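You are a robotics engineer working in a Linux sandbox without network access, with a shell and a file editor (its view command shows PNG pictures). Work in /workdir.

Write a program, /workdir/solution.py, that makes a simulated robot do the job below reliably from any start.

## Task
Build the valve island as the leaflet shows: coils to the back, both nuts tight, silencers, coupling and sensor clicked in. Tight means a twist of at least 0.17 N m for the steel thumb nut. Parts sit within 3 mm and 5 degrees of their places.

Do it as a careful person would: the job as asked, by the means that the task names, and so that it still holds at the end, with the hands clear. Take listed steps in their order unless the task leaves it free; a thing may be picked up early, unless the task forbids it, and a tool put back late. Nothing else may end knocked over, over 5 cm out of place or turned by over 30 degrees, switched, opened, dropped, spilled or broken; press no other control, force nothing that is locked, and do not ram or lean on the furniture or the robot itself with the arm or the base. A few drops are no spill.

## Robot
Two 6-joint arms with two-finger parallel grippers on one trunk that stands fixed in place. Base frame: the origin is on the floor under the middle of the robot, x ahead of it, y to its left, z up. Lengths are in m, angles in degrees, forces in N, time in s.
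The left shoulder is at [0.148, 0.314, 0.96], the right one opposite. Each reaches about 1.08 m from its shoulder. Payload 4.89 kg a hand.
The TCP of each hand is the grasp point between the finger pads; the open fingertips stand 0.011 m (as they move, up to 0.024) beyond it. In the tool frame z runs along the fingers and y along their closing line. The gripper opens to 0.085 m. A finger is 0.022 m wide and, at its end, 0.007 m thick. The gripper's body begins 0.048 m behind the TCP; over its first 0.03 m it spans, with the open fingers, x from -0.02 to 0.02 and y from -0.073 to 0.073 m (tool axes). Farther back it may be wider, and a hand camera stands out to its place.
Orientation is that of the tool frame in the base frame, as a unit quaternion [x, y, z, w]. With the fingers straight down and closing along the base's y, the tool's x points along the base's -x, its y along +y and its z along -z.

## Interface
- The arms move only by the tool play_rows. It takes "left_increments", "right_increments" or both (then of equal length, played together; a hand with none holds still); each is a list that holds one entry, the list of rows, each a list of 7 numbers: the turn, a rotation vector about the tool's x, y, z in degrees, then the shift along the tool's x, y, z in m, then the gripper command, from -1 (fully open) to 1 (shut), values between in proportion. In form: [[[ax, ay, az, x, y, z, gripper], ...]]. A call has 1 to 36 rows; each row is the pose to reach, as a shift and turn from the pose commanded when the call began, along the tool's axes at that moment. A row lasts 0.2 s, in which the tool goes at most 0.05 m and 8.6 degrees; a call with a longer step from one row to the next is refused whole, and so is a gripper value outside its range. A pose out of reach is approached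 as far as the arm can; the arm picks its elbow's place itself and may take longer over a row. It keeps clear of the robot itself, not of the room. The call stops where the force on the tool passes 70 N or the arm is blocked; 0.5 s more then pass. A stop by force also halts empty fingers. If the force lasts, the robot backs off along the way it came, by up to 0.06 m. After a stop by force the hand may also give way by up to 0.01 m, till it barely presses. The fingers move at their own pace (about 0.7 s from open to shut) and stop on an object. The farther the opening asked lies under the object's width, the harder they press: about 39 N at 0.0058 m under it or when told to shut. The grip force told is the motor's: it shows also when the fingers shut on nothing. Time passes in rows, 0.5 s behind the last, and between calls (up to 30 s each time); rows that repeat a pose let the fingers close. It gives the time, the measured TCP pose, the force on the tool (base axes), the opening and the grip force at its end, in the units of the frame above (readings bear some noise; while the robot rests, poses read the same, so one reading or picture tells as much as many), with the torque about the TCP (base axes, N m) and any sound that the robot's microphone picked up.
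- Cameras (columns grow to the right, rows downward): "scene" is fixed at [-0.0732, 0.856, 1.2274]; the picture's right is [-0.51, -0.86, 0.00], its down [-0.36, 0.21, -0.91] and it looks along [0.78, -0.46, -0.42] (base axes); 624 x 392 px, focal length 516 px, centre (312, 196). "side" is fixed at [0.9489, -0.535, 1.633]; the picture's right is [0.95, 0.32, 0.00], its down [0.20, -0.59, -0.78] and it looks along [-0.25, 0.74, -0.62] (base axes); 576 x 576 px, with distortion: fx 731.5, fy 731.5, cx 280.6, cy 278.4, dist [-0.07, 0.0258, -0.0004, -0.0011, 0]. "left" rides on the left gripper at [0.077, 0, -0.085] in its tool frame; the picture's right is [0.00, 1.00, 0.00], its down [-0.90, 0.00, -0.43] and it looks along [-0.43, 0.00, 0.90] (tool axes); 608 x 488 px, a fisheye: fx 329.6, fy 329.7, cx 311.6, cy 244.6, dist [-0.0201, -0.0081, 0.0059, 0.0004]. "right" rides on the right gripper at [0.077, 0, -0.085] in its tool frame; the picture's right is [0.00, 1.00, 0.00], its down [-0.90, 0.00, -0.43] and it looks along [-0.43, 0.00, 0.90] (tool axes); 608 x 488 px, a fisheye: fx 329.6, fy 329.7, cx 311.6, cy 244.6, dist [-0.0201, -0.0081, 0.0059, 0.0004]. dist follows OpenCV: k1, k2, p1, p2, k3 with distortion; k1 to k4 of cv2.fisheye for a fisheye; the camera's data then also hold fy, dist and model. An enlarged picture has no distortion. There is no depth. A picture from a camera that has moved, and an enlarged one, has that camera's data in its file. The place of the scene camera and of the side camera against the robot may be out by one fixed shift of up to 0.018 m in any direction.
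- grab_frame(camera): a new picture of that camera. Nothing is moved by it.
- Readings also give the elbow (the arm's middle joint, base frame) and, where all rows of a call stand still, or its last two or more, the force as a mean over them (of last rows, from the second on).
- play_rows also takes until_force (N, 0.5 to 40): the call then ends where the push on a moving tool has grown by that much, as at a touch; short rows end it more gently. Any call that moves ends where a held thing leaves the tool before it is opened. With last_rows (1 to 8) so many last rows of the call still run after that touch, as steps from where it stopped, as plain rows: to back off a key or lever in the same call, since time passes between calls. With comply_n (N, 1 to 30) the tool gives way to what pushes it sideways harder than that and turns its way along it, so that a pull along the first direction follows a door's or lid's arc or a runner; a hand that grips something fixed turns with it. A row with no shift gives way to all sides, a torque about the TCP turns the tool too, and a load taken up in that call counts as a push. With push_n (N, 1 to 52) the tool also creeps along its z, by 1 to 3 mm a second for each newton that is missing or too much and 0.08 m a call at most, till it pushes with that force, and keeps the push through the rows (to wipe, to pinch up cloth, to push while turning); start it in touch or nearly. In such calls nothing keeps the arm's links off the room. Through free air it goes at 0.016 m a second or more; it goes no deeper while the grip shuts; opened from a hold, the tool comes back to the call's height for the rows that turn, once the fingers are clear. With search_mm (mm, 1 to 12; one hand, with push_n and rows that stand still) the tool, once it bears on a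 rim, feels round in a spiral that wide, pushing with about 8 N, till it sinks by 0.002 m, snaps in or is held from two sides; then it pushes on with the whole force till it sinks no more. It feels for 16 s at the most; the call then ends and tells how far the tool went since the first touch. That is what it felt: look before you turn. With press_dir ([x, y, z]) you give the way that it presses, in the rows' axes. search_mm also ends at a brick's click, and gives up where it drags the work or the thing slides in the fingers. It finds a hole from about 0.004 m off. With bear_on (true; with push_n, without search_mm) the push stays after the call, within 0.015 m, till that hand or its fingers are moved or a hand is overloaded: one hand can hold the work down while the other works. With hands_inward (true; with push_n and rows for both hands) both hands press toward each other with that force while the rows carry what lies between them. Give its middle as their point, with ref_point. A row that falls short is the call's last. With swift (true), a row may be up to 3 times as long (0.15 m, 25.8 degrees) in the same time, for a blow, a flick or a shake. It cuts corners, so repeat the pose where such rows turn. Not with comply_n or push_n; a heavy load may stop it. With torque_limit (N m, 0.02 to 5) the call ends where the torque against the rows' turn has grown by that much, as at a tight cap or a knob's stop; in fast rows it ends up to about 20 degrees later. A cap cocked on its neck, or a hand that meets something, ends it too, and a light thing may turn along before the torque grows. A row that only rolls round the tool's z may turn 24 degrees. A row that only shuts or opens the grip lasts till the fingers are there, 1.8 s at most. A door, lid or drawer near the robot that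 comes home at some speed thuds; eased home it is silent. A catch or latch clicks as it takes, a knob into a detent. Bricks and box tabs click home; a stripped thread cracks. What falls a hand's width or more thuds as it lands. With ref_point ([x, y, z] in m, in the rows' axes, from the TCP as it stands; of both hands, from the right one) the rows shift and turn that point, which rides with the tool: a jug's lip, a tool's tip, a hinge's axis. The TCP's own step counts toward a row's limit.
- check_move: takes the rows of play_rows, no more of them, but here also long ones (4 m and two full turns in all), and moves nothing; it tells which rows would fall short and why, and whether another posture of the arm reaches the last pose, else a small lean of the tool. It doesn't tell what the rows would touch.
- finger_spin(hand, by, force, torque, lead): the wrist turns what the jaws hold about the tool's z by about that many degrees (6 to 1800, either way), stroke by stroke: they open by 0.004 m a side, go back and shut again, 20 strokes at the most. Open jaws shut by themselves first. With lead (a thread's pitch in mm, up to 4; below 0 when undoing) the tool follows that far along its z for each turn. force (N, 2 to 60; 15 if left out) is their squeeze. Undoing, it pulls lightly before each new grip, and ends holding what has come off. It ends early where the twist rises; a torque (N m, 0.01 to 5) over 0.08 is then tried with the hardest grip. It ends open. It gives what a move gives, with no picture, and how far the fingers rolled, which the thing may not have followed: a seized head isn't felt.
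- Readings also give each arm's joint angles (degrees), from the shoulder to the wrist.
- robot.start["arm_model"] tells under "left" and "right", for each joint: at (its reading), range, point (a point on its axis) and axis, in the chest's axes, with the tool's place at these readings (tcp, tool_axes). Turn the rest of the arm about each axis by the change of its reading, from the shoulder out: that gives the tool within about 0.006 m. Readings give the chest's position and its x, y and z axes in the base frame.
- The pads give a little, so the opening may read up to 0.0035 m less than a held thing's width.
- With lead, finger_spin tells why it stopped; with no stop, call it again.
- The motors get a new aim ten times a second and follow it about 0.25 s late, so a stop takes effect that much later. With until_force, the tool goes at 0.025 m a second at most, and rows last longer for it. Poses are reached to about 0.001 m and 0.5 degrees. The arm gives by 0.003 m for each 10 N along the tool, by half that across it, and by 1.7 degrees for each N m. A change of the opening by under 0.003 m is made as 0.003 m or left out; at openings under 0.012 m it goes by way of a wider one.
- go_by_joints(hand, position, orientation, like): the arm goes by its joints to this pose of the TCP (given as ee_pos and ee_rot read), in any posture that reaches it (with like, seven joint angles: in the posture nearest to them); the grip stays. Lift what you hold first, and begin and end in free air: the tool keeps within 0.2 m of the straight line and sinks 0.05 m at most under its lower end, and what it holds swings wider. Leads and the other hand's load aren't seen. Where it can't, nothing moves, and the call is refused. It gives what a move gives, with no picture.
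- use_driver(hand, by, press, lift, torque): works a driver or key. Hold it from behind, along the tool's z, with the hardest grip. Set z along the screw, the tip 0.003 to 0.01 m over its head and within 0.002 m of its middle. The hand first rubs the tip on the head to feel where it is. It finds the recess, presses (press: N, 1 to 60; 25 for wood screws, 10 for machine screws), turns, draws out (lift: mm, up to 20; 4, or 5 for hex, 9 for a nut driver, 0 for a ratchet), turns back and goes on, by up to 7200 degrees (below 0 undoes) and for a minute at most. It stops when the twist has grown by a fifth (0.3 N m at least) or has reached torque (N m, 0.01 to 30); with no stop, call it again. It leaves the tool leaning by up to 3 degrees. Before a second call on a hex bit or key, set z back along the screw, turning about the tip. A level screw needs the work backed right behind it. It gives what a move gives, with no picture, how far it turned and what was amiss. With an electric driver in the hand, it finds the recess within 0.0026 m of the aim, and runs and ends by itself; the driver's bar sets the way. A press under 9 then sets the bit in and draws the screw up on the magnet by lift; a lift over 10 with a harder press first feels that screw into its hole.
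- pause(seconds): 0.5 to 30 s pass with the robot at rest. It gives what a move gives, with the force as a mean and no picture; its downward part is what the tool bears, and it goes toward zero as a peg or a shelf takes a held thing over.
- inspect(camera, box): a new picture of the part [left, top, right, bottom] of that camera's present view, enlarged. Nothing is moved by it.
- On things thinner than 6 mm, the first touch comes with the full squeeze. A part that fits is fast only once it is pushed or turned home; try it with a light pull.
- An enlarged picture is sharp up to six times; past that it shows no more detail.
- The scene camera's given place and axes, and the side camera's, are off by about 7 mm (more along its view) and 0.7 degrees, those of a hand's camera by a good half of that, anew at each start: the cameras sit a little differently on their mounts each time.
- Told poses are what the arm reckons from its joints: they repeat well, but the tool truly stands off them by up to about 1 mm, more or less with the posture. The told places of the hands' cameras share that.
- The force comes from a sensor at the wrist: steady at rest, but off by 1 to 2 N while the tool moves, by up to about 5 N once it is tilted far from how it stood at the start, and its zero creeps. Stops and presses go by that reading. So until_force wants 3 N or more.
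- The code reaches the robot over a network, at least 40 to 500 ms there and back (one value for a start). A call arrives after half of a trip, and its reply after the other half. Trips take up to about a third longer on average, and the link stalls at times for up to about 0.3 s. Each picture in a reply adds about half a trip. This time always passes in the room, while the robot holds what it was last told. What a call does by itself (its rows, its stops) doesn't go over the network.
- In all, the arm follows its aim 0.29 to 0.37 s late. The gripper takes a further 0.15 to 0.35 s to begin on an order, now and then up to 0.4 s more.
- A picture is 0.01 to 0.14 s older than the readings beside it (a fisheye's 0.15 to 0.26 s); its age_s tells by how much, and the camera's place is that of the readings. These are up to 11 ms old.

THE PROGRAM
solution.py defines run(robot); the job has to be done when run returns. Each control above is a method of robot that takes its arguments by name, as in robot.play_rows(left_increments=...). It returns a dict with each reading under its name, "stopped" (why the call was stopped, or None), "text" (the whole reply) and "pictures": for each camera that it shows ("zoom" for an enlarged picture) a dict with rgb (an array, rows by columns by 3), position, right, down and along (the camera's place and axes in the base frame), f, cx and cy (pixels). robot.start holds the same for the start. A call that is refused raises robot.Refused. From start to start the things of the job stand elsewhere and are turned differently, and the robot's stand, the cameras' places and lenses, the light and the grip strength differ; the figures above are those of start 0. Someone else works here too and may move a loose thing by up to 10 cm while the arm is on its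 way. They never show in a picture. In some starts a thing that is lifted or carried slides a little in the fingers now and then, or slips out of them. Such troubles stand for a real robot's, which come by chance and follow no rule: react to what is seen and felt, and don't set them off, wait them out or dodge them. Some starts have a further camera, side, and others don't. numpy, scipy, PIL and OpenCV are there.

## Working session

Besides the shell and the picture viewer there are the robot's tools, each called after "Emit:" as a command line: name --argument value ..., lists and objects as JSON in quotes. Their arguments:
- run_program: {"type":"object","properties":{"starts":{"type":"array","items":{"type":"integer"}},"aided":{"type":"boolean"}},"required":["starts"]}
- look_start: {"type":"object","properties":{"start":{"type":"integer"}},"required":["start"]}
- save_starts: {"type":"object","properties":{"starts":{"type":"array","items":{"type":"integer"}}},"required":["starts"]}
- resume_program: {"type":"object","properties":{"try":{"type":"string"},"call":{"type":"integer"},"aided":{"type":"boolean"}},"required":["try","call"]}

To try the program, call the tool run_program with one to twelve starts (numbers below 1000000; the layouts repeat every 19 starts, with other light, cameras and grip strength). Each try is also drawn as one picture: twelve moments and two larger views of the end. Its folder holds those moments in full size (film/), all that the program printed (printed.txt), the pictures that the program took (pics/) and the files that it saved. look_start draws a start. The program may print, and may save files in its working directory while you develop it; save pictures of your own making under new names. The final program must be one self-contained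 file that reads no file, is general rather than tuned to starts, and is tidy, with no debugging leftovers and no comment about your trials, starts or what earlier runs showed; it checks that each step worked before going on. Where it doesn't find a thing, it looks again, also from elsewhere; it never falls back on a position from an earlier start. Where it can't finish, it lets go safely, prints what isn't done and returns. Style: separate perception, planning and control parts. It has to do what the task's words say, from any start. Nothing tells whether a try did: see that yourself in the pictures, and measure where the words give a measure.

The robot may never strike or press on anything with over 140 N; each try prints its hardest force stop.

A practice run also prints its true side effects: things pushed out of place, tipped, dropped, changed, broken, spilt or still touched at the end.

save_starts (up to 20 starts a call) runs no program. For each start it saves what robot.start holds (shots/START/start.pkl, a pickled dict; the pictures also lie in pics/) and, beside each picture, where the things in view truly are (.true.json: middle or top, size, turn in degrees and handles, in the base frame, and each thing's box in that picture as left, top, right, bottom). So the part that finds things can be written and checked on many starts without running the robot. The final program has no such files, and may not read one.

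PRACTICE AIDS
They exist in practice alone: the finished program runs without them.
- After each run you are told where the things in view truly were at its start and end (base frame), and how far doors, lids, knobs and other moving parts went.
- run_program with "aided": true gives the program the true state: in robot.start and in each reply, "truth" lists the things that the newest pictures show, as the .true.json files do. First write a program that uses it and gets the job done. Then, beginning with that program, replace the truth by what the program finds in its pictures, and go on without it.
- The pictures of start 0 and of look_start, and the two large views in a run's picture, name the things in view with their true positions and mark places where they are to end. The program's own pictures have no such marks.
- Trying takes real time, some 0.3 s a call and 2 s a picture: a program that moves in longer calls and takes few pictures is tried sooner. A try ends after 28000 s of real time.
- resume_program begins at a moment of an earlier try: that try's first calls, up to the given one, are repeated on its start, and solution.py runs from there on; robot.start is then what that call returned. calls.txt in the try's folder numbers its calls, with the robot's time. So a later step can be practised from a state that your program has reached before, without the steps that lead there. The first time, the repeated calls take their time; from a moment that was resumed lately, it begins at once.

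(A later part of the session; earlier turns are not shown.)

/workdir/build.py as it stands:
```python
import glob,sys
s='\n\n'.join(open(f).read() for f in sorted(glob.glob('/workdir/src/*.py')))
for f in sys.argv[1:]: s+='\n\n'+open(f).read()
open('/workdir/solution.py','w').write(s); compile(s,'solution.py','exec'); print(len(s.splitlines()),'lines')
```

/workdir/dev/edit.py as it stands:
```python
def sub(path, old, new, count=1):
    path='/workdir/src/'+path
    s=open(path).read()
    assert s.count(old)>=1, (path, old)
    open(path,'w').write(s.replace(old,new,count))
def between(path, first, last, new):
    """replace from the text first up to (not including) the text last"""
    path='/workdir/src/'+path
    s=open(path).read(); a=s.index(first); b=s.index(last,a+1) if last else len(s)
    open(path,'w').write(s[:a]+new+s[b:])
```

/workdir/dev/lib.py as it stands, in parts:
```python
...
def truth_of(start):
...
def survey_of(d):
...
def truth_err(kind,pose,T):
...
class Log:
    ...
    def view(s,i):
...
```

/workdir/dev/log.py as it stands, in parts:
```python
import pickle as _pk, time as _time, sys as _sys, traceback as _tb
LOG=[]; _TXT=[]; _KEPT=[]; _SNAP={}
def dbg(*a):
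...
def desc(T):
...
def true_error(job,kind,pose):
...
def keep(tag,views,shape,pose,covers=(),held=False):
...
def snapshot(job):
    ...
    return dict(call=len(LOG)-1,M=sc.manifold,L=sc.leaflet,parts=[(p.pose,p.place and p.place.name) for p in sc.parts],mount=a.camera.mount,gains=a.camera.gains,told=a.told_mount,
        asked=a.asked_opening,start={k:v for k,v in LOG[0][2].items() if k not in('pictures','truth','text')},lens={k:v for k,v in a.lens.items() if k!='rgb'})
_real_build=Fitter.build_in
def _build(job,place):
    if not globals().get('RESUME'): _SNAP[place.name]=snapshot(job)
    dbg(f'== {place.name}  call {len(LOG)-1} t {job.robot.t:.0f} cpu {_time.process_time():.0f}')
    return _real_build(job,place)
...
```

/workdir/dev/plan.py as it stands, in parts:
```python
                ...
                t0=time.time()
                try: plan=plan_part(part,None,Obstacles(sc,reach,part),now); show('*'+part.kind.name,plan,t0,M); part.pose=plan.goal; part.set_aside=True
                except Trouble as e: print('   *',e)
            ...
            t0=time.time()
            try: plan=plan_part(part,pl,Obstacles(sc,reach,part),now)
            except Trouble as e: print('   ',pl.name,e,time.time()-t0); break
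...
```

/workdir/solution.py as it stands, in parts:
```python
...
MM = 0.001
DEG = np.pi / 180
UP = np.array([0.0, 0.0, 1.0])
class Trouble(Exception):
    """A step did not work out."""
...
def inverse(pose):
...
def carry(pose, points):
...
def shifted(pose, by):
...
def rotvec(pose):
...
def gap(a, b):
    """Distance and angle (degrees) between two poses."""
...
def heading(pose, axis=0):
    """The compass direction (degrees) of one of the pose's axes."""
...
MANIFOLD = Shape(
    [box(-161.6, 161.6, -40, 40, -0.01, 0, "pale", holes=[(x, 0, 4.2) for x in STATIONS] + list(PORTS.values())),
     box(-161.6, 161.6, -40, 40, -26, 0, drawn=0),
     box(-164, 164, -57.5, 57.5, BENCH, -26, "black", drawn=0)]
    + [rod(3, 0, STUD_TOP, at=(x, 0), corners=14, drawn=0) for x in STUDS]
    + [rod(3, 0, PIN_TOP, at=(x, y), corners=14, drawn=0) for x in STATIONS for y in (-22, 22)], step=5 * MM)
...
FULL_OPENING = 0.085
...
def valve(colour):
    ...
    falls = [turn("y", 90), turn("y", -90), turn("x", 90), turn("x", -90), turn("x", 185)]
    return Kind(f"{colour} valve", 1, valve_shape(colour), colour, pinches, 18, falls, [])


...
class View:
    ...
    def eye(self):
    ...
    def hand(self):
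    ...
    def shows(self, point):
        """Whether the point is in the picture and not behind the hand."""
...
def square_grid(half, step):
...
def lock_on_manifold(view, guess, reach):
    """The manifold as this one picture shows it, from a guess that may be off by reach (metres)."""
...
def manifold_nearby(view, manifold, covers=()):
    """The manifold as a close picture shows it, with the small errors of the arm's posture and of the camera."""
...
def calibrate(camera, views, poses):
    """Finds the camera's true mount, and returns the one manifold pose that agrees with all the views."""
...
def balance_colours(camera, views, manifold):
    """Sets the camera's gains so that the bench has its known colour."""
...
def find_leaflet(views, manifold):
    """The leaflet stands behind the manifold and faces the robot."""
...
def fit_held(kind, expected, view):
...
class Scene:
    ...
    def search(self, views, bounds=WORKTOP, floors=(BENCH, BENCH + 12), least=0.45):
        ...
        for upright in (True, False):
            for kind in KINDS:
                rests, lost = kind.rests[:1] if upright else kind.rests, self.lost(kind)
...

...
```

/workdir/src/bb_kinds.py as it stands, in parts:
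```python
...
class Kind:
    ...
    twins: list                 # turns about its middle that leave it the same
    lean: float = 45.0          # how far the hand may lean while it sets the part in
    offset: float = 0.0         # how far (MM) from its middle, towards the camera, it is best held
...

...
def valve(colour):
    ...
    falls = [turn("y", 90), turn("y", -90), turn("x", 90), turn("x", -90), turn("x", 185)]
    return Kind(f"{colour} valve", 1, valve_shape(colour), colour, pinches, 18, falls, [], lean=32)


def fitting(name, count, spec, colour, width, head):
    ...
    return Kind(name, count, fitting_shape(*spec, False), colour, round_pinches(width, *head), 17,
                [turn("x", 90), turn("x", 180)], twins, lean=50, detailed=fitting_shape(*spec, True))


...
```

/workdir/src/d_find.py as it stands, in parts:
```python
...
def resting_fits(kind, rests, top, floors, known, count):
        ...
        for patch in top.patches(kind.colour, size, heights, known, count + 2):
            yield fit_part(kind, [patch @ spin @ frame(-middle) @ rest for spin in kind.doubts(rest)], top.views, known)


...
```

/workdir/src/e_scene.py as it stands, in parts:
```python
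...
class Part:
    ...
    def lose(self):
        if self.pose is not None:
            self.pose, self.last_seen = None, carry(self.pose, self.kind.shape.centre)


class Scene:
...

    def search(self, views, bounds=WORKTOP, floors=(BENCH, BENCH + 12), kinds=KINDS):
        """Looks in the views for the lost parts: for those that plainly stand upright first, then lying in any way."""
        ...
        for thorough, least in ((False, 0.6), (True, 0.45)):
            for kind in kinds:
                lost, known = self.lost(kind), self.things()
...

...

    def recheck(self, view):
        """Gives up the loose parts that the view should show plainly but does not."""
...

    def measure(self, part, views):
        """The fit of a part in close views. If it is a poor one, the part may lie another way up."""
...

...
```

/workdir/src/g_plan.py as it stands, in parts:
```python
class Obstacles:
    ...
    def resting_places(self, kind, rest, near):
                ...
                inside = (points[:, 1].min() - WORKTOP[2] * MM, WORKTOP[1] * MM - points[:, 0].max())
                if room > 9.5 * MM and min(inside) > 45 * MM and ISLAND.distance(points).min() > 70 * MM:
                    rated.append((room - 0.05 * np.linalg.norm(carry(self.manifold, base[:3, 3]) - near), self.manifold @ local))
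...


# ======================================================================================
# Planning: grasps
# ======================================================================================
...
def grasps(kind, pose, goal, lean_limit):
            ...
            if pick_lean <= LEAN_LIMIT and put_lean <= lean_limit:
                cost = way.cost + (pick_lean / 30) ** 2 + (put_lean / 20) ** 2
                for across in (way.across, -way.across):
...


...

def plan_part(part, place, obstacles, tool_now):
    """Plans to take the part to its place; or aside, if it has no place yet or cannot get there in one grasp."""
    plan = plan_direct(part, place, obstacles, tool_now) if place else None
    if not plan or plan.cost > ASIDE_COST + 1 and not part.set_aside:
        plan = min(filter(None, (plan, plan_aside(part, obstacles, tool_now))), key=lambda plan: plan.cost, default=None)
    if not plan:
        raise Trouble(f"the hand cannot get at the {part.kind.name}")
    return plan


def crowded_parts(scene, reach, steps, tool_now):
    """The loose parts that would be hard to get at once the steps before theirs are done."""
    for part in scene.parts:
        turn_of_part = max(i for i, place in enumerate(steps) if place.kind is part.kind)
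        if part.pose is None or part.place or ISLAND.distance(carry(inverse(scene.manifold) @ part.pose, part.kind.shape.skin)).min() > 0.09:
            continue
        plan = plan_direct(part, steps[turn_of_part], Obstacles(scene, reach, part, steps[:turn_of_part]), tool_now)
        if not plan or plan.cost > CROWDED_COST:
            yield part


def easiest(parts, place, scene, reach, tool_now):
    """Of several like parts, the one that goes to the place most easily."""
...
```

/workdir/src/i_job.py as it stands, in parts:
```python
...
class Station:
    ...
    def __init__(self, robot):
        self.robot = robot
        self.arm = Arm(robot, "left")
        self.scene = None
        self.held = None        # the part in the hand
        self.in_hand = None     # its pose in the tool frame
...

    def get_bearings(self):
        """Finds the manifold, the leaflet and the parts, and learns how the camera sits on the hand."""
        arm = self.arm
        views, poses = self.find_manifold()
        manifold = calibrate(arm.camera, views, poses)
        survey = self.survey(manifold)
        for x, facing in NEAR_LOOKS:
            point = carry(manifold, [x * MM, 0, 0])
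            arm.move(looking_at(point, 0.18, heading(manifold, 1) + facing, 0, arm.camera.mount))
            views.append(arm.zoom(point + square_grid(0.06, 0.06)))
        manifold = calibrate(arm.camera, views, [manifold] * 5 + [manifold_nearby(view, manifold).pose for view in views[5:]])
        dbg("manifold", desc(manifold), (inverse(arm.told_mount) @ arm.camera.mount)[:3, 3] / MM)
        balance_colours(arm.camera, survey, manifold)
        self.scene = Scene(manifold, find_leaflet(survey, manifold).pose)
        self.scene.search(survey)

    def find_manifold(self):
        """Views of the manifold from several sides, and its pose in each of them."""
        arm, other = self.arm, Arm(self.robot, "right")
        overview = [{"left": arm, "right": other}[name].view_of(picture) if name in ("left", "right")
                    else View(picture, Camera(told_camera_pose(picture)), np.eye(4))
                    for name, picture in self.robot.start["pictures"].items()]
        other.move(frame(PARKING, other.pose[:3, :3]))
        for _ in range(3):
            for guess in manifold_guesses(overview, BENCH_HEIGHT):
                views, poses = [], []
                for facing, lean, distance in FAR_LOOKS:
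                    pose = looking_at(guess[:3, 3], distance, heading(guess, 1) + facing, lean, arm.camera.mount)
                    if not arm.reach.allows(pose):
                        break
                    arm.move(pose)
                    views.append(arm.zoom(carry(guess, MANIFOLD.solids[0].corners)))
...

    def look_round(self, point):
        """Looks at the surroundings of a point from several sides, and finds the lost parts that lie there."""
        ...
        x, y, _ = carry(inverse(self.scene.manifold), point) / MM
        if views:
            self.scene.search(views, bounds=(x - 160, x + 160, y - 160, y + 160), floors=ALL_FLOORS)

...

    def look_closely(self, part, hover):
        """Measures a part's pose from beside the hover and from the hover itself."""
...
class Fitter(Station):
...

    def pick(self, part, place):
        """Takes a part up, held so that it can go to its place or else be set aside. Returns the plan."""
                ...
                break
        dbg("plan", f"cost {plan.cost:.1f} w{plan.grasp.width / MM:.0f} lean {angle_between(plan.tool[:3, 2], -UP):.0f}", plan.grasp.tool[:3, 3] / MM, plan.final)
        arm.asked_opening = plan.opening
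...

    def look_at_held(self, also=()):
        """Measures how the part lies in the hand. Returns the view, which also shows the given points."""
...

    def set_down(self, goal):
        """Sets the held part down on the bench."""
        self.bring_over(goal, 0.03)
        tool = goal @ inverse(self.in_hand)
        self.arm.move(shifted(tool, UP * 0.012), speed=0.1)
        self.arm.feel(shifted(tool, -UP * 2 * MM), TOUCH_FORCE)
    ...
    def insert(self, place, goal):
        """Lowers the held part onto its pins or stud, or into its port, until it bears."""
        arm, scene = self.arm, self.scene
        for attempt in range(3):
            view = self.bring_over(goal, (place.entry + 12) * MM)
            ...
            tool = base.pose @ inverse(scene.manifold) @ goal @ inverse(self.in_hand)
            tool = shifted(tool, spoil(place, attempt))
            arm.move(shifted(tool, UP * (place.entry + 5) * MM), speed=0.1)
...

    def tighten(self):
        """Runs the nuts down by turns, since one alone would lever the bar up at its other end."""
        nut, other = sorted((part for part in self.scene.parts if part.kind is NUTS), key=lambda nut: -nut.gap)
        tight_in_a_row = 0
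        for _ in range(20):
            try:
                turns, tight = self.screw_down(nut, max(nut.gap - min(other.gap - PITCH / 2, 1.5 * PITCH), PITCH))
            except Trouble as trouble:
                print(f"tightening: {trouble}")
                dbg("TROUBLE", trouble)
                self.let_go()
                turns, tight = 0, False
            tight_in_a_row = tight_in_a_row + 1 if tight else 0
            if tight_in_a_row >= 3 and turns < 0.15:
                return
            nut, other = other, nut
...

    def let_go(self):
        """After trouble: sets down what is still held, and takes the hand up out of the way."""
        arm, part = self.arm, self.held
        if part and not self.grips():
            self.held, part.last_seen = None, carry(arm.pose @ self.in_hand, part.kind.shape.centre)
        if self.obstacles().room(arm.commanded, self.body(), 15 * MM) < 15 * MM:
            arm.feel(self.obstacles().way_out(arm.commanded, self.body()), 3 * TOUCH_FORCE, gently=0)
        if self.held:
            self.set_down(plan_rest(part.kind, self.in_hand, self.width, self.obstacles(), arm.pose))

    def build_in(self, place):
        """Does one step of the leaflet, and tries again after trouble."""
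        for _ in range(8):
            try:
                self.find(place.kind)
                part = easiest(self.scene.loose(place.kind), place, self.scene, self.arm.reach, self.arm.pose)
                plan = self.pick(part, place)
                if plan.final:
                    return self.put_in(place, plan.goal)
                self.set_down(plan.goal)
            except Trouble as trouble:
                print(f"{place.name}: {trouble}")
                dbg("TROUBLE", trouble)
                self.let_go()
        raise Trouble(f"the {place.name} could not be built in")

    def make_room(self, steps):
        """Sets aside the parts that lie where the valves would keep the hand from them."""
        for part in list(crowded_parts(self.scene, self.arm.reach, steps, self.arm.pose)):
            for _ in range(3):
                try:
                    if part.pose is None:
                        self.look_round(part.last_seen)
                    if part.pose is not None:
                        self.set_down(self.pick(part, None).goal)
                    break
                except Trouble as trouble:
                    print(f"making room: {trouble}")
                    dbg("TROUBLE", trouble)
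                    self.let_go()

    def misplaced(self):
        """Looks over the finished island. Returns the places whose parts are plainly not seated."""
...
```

```bash
cd /workdir; python3 - <<'EOF'
exec(open('/workdir/dev/edit.py').read())
sub('bb_kinds.py','twins, lean=50, detailed','twins, detailed')
sub('bb_kinds.py','pinches, 18, falls, [], lean=32)','pinches, 18, falls, [])')
sub('bb_kinds.py','lean: float = 45.0 ','lean: float = 32.0 ')
sub('g_plan.py','(put_lean / 20) ** 2','(put_lean / max(20, 0.6 * lean_limit)) ** 2')
sub('g_plan.py','min(inside) > 45 * MM and','min(inside) > 30 * MM + 0.6 * np.ptp(points[:, 2]) and')

# job
sub('i_job.py','''        self.arm = Arm(robot, "left")
''','''        self.arm = Arm(robot, "left")
        self.room_camera = None
''')
between('i_job.py','    def get_bearings(self):','    def find_manifold(self):','''    def get_bearings(self):
        """Finds the manifold, the leaflet and the parts, and learns how the cameras sit."""
        manifold = self.measure_manifold()
        survey = self.survey(manifold)
        balance_colours(self.arm.camera, survey, manifold)
        self.scene = Scene(manifold, find_leaflet(survey, manifold).pose)
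        self.scene.search(survey)

    def measure_manifold(self):
        """The manifold's pose from far and near views, which also give the cameras' true mounts."""
        arm, room = self.arm, RoomCamera(self.robot, "scene")
        views, poses = self.find_manifold()
        manifold = calibrate(arm.camera, views, poses)
        room_view, poses = room.zoom(carry(manifold, MANIFOLD.corners), np.eye(4), margin=25), [manifold] * len(views)
        for x, facing in NEAR_LOOKS:
            point = carry(manifold, [x * MM, 0, 0])
            arm.move(looking_at(point, 0.18, heading(manifold, 1) + facing, 0, arm.camera.mount))
            views.append(arm.zoom(point + square_grid(0.06, 0.06)))
            poses.append(manifold_nearby(views[-1], manifold).pose)
        manifold = calibrate(arm.camera, views, poses)
        seen = lock_on_manifold(room_view, manifold, 35 * MM)
        keep("room", [room_view], MANIFOLD, seen.pose)
        dbg("manifold", desc(manifold), (inverse(arm.told_mount) @ arm.camera.mount)[:3, 3] / MM, "room", f"{seen.support:.2f}", desc(inverse(manifold) @ seen.pose))
        if seen.support > 0.5:
            room.camera.mount = manifold @ inverse(seen.pose) @ room.camera.mount
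            balance_colours(room.camera, [room.first_view], manifold)
            self.room_camera = room
        arm.move(shifted(arm.commanded, UP * 0.12))
        return manifold

''')
between('i_job.py','    def look_closely(self','''# ======================================================================================
# The job: handling''','''    def look_closely(self, part, hover=None):
        """Measures a part's pose from beside the hover and from the hover itself, or else from wherever there is room."""
        arm, kind, views, obstacles = self.arm, part.kind, [], self.obstacles()
        if hover is None:
            poses = obstacles.viewpoints(carry(part.pose, kind.shape.centre), 0.18, 3, arm.camera.mount, self.body())
        else:
            poses = (obstacles.side_view(hover, self.body()), hover)
        for pose in poses:
            self.travel(pose)
            views.append(arm.zoom(carry(part.pose, kind.shape.corners)))
        fit = self.scene.measure(part, views)
        dbg("close", kind.name, f"{fit.rating:.2f} s{fit.support:.2f} c{fit.colour:.2f}", desc(fit.pose), "moved", (fit.pose - part.pose)[:3, 3] / MM, true_error(self, kind, fit.pose))
        keep("close", views, kind.shape, fit.pose, self.scene.things(part))
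        if fit.rating < 0.55:
            part.lose()
            raise Trouble(f"the {kind.name} is not where it was seen")
        part.pose = fit.pose


''')
between('i_job.py','    def pick(self','        dbg("plan"','''    def size_up(self, part, place):
        """Measures a part from where the hand will come at it, and plans to take it to its place or else aside."""
        arm = self.arm
        plan = plan_part(part, place, self.obstacles(part), arm.pose)
        for _ in range(3):
            arm.asked_opening = plan.opening if plan else FULL_OPENING
            self.look_closely(part, backed(plan.tool, HOVER) if plan else None)
            plan = plan_part(part, place, self.obstacles(part), arm.pose)
            if not plan:
                raise Trouble(f"the hand cannot get at the {part.kind.name}")
            if gap(arm.pose, backed(plan.tool, HOVER))[0] < 0.04:
                break
        return plan

    def pick(self, part, place):
        """Takes a part up. Returns the plan that it is held for."""
        arm, plan = self.arm, self.size_up(part, place)
''')
between('g_plan.py','def plan_part(','def crowded_parts','''def plan_part(part, place, obstacles, tool_now):
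    """Plans to take the part to its place; or aside, if it has no place yet or cannot get there well in one grasp."""
    plan = plan_direct(part, place, obstacles, tool_now) if place else None
    if plan and (plan.cost < ASIDE_COST + 1 or part.set_aside):
        return plan
    return next(iter(cheapest(filter(None, (plan, plan_aside(part, obstacles, tool_now))))), None)


''')
between('i_job.py','    def look_at_held(self','    def set_down(self','''    def look_at_held(self, region):
        """Measures how the part lies in the hand. Returns the drift: how far the surroundings seem out of place."""
        arm, kind, scene = self.arm, self.held.kind, self.scene
        corners = carry(arm.pose @ self.in_hand, kind.shape.corners)
        views = [arm.zoom(np.vstack([corners, region]), margin=15)]
        tool = views[0].carrier
        base = manifold_nearby(views[0], scene.manifold, [(views[0].hand, tool), (kind.shape, tool @ self.in_hand), *scene.things()[1:]])
        drift = base.pose @ inverse(scene.manifold) if base.seen > 0.05 and base.support > 0.5 else np.eye(4)
        if self.room_camera and self.room_camera.first_view.shows(tool[:3, 3]):
            views.append(self.room_camera.zoom(corners, drift))
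        fit = fit_held(kind, tool @ self.in_hand, views, scene.things())
        dbg("in hand", f"{fit.rating:.2f} s{fit.support:.2f} c{fit.colour:.2f}", (inverse(tool) @ fit.pose - self.in_hand)[:3, 3] / MM, rotvec(inverse(tool) @ fit.pose @ inverse(self.in_hand)) / DEG, true_error(self, kind, fit.pose), f"base s{base.support:.2f} seen {base.seen:.2f}")
        keep("hand", views, kind.shape, fit.pose, [(views[0].hand, tool), *scene.things()], True)
        if fit.rating > 0.35:
            self.in_hand = inverse(tool) @ fit.pose
        return drift

    def bring_over(self, goal, height):
        """Brings the held part to that height over the goal and looks at it. Returns the tool pose that sets it there."""
        region = carry(goal, self.held.kind.shape.centre) + square_grid(0.04, 0.04) @ self.scene.manifold[:3, :3].T
        tool = goal @ inverse(self.in_hand)
        for extra in (0.03, 0, 0):
            if extra:
                self.travel(shifted(tool, UP * (height + extra)))
            self.arm.move(shifted(tool, UP * height), speed=0.1)
            self.check_grip()
            earlier, tool = tool, self.look_at_held(region) @ goal @ inverse(self.in_hand)
            if hand_cost(self.obstacles(), tool, loosened(self.width), lenient=True) == np.inf:
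                raise Trouble(f"the {self.held.kind.name} has slid too far in the fingers")
            distance, angle = gap(earlier, tool)
            if distance < 4 * MM and angle < 4:
                break
        return tool

''')
sub('i_job.py','''        self.bring_over(goal, 0.03)
        tool = goal @ inverse(self.in_hand)
''','''        tool = self.bring_over(goal, 0.03)
''')
between('i_job.py','''        arm, scene = self.arm, self.scene
        for attempt in range(3):''','            tool = shifted(tool, spoil','''        arm = self.arm
        for attempt in range(3):
            tool = self.bring_over(goal, (place.entry + 12) * MM)
''')
between('i_job.py','    def let_go(self):','    def misplaced(self','''    def let_go(self):
        """Sets down what is still held, and takes the hand out of close quarters."""
        arm, part = self.arm, self.held
        if part and not self.grips():
            self.held, part.last_seen = None, carry(arm.pose @ self.in_hand, part.kind.shape.centre)
        if self.obstacles().room(arm.commanded, self.body(), 8 * MM) < 8 * MM:
            arm.feel(self.obstacles().way_out(arm.commanded, self.body()), 3 * TOUCH_FORCE, gently=0)
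        if self.held:
            self.set_down(plan_rest(part.kind, self.in_hand, self.width, self.obstacles(), arm.pose))

    def persist(self, task, step, tries):
        """Calls the step until it tells that it is done. After trouble the hand is freed first."""
        troubled = False
        for _ in range(tries):
            try:
                if troubled:
                    self.let_go()
                troubled = False
                if step():
                    return True
            except Trouble as trouble:
                print(f"{task}: {trouble}")
                dbg("TROUBLE", trouble)
                troubled = True
        self.let_go()
        return False

    def build_in(self, place):
        """Does one step of the leaflet."""
        def step():
            self.find(place.kind)
            plan = self.pick(easiest(self.scene.loose(place.kind), place, self.scene, self.arm.reach, self.arm.pose), place)
            if plan.final:
                self.put_in(place, plan.goal)
            else:
                self.set_down(plan.goal)
            return plan.final

        if not self.persist(place.name, step, 14):
            raise Trouble(f"the {place.name} could not be built in")

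    def make_room(self, steps):
        """Sets aside the parts that lie where the valves would keep the hand from them."""
        def step():
            for part in scene.parts:
                if part.pose is None and part.last_seen is not None:
                    self.look_round(part.last_seen)
            part = next(crowded_parts(scene, self.arm.reach, steps, self.arm.pose), None)
            if part:
                self.set_down(self.pick(part, None).goal)
            return not part

        scene = self.scene
        self.persist("making room", step, 8)

''')
between('i_job.py','    def tighten(self):','    def let_go(self','''    def tighten(self):
        """Runs the nuts down by turns, since one alone would lever the bar up at its other end."""
        nuts, history = sorted((part for part in self.scene.parts if part.kind is NUTS), key=lambda nut: nut.gap), []

        def step():
            nuts.reverse()
            nut, other = nuts
            turns, tight = self.screw_down(nut, max(nut.gap - min(other.gap - PITCH / 2, 1.5 * PITCH), PITCH))
            history.append((nut, tight))
            return turns < 0.15 and history[-3:] == [(nut, True), (other, True), (nut, True)]

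        if not self.persist("tightening", step, 22):
            raise Trouble("the nuts do not come tight")

''')
sub('i_job.py','''        for part in scene.parts:
            fit = scene.measure_placed''','''        for part in (part for part in scene.parts if part.kind is not GASKETS):
            fit = scene.measure_placed''')
sub('i_job.py','''        if views:
            self.scene.search(views, bounds=(x - 160, x + 160, y - 160, y + 160), floors=ALL_FLOORS)''','''        if views:
            self.scene.search(views, bounds=(x - 160, x + 160, y - 160, y + 160), floors=ALL_FLOORS)''')
s=open('/workdir/dev/log.py').read()
s=s.replace("cpu {_time.process_time():.0f}')","cpu {_time.process_time():.0f} rss {_res.getrusage(0).ru_maxrss//1024}')").replace("import pickle as _pk,","import resource as _res, pickle as _pk,")
s=s.replace("asked=a.asked_opening,","asked=a.asked_opening,room=job.room_camera and (job.room_camera.camera.mount,job.room_camera.camera.gains),")
open('/workdir/dev/log.py','w').write(s)
EOF
cat dev/det.py; sed -i 's/try: plan=plan_part(part,None,Obstacles(sc,reach,part),now); show/try: plan=PP(part,None,Obstacles(sc,reach,part),now); show/; s/try: plan=plan_part(part,pl,/try: plan=PP(part,pl,/' dev/plan.py; sed -i '2a def PP(*a):\n    p=plan_part(*a)\n    if not p: raise Trouble("NO PLAN")\n    return p' dev/plan.py; python3 build.py dev/log.py; python3 -m pyflakes solution.py 2>/dev/null | head
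```

```text
exec(open('/workdir/dev/lib.py').read())
for d in sys.argv[1:]:
    M,cam,V,T=survey_of(d); V=V[5:]; balance_colours(cam,V,M); t0=time.time()
    L=find_leaflet(V,M); print(d,'leaflet',desc(inverse(M)@L.pose),round(L.support,2),round(L.colour,2),round(time.time()-t0,1))
    known=[(MANIFOLD,M),(FIXTURES,M),(LEAFLET,L.pose)]; top=TopView(V,M,WORKTOP); P=[]
    for k in KINDS:
        t0=time.time(); fits=search(k,k.rests[:1],top,(BENCH,BENCH+12),known,k.count)
        if len(fits)<k.count or fits[k.count-1].rating<0.55: fits=search(k,k.rests,top,(BENCH,BENCH+12),known,k.count)
        s=''
        for i,f in enumerate(fits[:k.count+1]):
            t,e=truth_err(k,f.pose,T)
            s+=f" |{'*' if i>=k.count else ''}{f.rating:.2f} s{f.support:.2f} c{f.colour:.2f} e{np.linalg.norm(e):.0f}"+(f" t{angle_between(f.pose[:3,2],UP):.0f}/{t['tilt']}" if i<k.count and t else '')
            if i<k.count: known.append((k.shape,f.pose)); P.append((k.name,f.pose))
        print(f'  {k.name[:8]:8} {time.time()-t0:.1f}s',s)
    pickle.dump((M,L.pose,P),open(d+'/det.pkl','wb'))
2202 lines
```

```bash
cd /workdir; python3 - <<'EOF'
exec(open('/workdir/dev/edit.py').read())
sub('e_scene.py','''            self.pose, self.last_seen = None, carry(self.pose, self.kind.shape.centre)
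''','''            self.pose, self.last_seen, self.set_aside = None, carry(self.pose, self.kind.shape.centre), False
''')
between('g_plan.py','def crowded_parts','def easiest','''def crowded_parts(scene, reach, steps, tool_now):
    """The loose parts that would be hard to get at once the steps before theirs are done."""
    for part in (part for kind in KINDS for part in scene.loose(kind) if not part.set_aside):
        if ISLAND.distance(carry(inverse(scene.manifold) @ part.pose, part.kind.shape.skin)).min() < 0.09:
            due = max(i for i, place in enumerate(steps) if place.kind is part.kind)
            plan = plan_direct(part, steps[due], Obstacles(scene, reach, part, steps[:due]), tool_now)
            if not plan or plan.cost > CROWDED_COST:
                yield part


''')
between('i_job.py','    def look_round(self','    def look_closely(','''    def look_round(self, part):
        """Looks from several sides at where a lost part was last, and finds the lost parts that lie about there."""
        point, views = part.last_seen.copy(), []
        point[2] = min(point[2], self.scene.manifold[2, 3])
        for pose in self.obstacles().viewpoints(point, 0.24, 4, self.arm.camera.mount, self.body()):
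            self.travel(pose)
            views.append(self.arm.look())
        part.last_seen = None
        if views:
            self.scene.recheck(views)
            x, y, _ = carry(inverse(self.scene.manifold), point) / MM
            self.scene.search(views, bounds=(x - 160, x + 160, y - 160, y + 160), floors=ALL_FLOORS)

    def look_for_strays(self):
        """Finds the parts that fell or were moved, so that the hand can keep clear of them."""
        for part in self.scene.parts:
            if part.pose is None and part.last_seen is not None:
                self.look_round(part)

    def find(self, kind):
        """Makes sure that a loose part of the kind is known: looks where one was last, then everywhere."""
        scene = self.scene
        self.look_for_strays()
        for facing in (0, -50, 50):
            if not scene.loose(kind):
                views = self.survey(scene.manifold, facing)
                scene.recheck(views)
                scene.search(views, floors=ALL_FLOORS)
        if not scene.loose(kind):
            raise Trouble(f"no loose {kind.name} was found")

''')
sub('i_job.py','''            for part in scene.parts:
                if part.pose is None and part.last_seen is not None:
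                    self.look_round(part.last_seen)
            part = next(crowded_parts(scene,''','''            self.look_for_strays()
            part = next(crowded_parts(self.scene,''')
sub('i_job.py','''        scene = self.scene
        self.persist("making room"''','''        self.persist("making room"''')
between('e_scene.py','    def recheck(','    def measure(','''    def recheck(self, views):
        """Follows the loose parts that have shifted a little, and gives up those that are plainly gone."""
        for part in (part for kind in KINDS for part in self.loose(kind)):
            centre = carry(part.pose, part.kind.shape.centre)
            near = [view for view in views if view.shows(centre) and view.scale(centre) > 0.9 / MM]
            if len(near) > 1:
                fit = fit_part(part.kind, [part.pose], near, self.things(part), reach=6 * MM)
                dbg("recheck", part.kind.name, f"{fit.rating:.2f} seen {fit.seen:.1f}", gap(fit.pose, part.pose)) if fit.rating < 0.6 or gap(fit.pose, part.pose)[0] > 3 * MM else None
                if fit.rating > 0.6:
                    part.pose = fit.pose
                elif fit.seen > 1.2 and fit.rating < 0.35:
                    part.lose()

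''')
sub('e_scene.py','floors=(BENCH, BENCH + 12), kinds=KINDS):','floors=(BENCH, BENCH + 12)):')
sub('e_scene.py','for kind in kinds:','for kind in KINDS:')
EOF
cat > dev/det.py <<'EOF'
exec(open('/workdir/dev/lib.py').read())
def dbg(*a): print('     ',*a)
for d in sys.argv[1:]:
    if glob.glob(d+'/survey.pkl'):
        M,cam,V,T=survey_of(d); V=V[5:]
    else:
        L=Log(d); V=[L.view(i) for i in range(1,L.S['gasket 1']['call']+1) if L.L[i][0]=='grab_frame']; M,cam=L.M,L.cam; T=truth_of(int(d.split('start')[-1]))
    balance_colours(cam,V,M); t0=time.time()
    sc=Scene(M,find_leaflet(V,M).pose); sc.search(V); bad=[]
    for p in sc.parts:
        if p.pose is None: bad.append(p.kind.name+' LOST'); continue
        t,e=truth_err(p.kind,p.pose,T); tilt=angle_between(p.pose[:3,2],UP)
        if t is None or np.linalg.norm(e)>4 or abs(tilt-t['tilt'])>7: bad.append(f"{p.kind.name} e{np.linalg.norm(e):.0f} t{tilt:.0f}/{t and t['tilt']}")
    print(int(d.split('start')[-1])%19,d,f'{time.time()-t0:.0f}s',bad,flush=True)
    pickle.dump((M,sc.leaflet,[(p.kind.name,p.pose) for p in sc.parts if p.pose is not None]),open(d+'/det.pkl','wb'))
EOF
export OMP_NUM_THREADS=1 OPENBLAS_NUM_THREADS=1; (python3 dev/det.py runs/007_* runs/012_start1024 > /tmp/a.txt 2>&1 &  python3 dev/det.py runs/008_* > /tmp/b.txt 2>&1; wait); cat /tmp/a.txt /tmp/b.txt | cut -c1-170
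```

```text
      search sensor False 0.57 [-217.    -40.47  -35.1 ] yaw -2.44 tilt 0.03
      search sensor True 0.57 [-217.    -40.47  -35.1 ] yaw -2.44 tilt 0.03
1 runs/007_start1 31s ['yellow valve e2 t7/0']
4 runs/007_start4 27s []
      search coupling False 0.30 [ 292.65 -144.08  -37.16] yaw -0.32 tilt 0.02
      search coupling True 0.74 [-298.11   26.54  -23.21] yaw 0.59 tilt 93.30
6 runs/007_start6 41s []
9 runs/007_start9 28s []
      search thumb nut True 0.68 [242.68 267.39 -22.44] yaw 10.16 tilt 86.08
17 runs/012_start1024 47s ['coupling e4 t0/0', 'thumb nut e10 t86/0']
      search sensor False 0.58 [-256.34  156.16  -36.17] yaw -0.10 tilt 0.04
      search sensor True 0.58 [-256.34  156.16  -36.17] yaw -0.10 tilt 0.04
0 runs/008_start190 44s []
      search thumb nut False 0.09 [370.91 221.82 -32.56] yaw 0.39 tilt 0.00
      search thumb nut True 0.60 [227.54 247.54 -18.23] yaw 13.39 tilt 84.60
2 runs/008_start192 37s ['thumb nut e10 t85/0']
3 runs/008_start193 32s []
5 runs/008_start195 36s []
7 runs/008_start197 32s []
8 runs/008_start198 26s []
      search yellow valve False 0.54 [199.48  14.02 -35.91] yaw -97.44 tilt 0.07
      search yellow valve True 0.54 [199.48  14.02 -35.91] yaw -97.44 tilt 0.07
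10 runs/008_start200 77s []
      search sensor False 0.57 [-364.93   75.16  -34.84] yaw 2.10 tilt 0.04
      search sensor True 0.57 [-364.93   75.16  -34.84] yaw 2.10 tilt 0.04
11 runs/008_start201 37s []
12 runs/008_start202 32s []
13 runs/008_start203 30s []
```

```bash
cd /workdir; python3 - <<'EOF'
exec(open('/workdir/dev/edit.py').read())
sub('d_find.py','''            yield fit_part(kind, [patch @ spin @ frame(-middle) @ rest for spin in kind.doubts(rest)], top.views, known)
''','''            for way in [rest] + kind.rests[:1] * (kind.shape.is_round and rest[2, 2] < 0.9):
                guesses = [patch @ spin @ frame(-kind.patch(way)[0]) @ way for spin in kind.doubts(way)]
                yield fit_part(kind, guesses, top.views, known)
''')
EOF
python3 dev/det.py runs/008_start192 runs/012_start1024 | cut -c1-150; python3 build.py dev/log.py
```

```text
2211 lines
Traceback (most recent call last):
  File "/workdir/dev/det.py", line 9, in <module>
    sc=Scene(M,find_leaflet(V,M).pose); sc.search(V); bad=[]
                                        ~~~~~~~~~^^^
  File "/workdir/src/e_scene.py", line 51, in search
    fits = self.candidates(kind, top, floors, known, len(lost), thorough)
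  File "/workdir/src/e_scene.py", line 59, in candidates
    found = distinct(kind, resting_fits(kind, kind.rests[:1], top, floors, known, count), self.manifold, known)
  File "/workdir/src/d_find.py", line 270, in distinct
    for fit in sorted(fits, key=lambda fit: -fit.rating):
               ~~~~~~^^^^^^^^^^^^^^^^^^^^^^^^^^^^^^^^^^^
  File "/workdir/src/d_find.py", line 255, in resting_fits
    for way in [rest] + kind.rests[:1] * (kind.shape.is_round and rest[2, 2] < 0.9):
                        ~~~~~~~~~~~~~~~^~~~~~~~~~~~~~~~~~~~~~~~~~~~~~~~~~~~~~~~~~~~
TypeError: can't multiply sequence by non-int of type 'numpy.bool'
```

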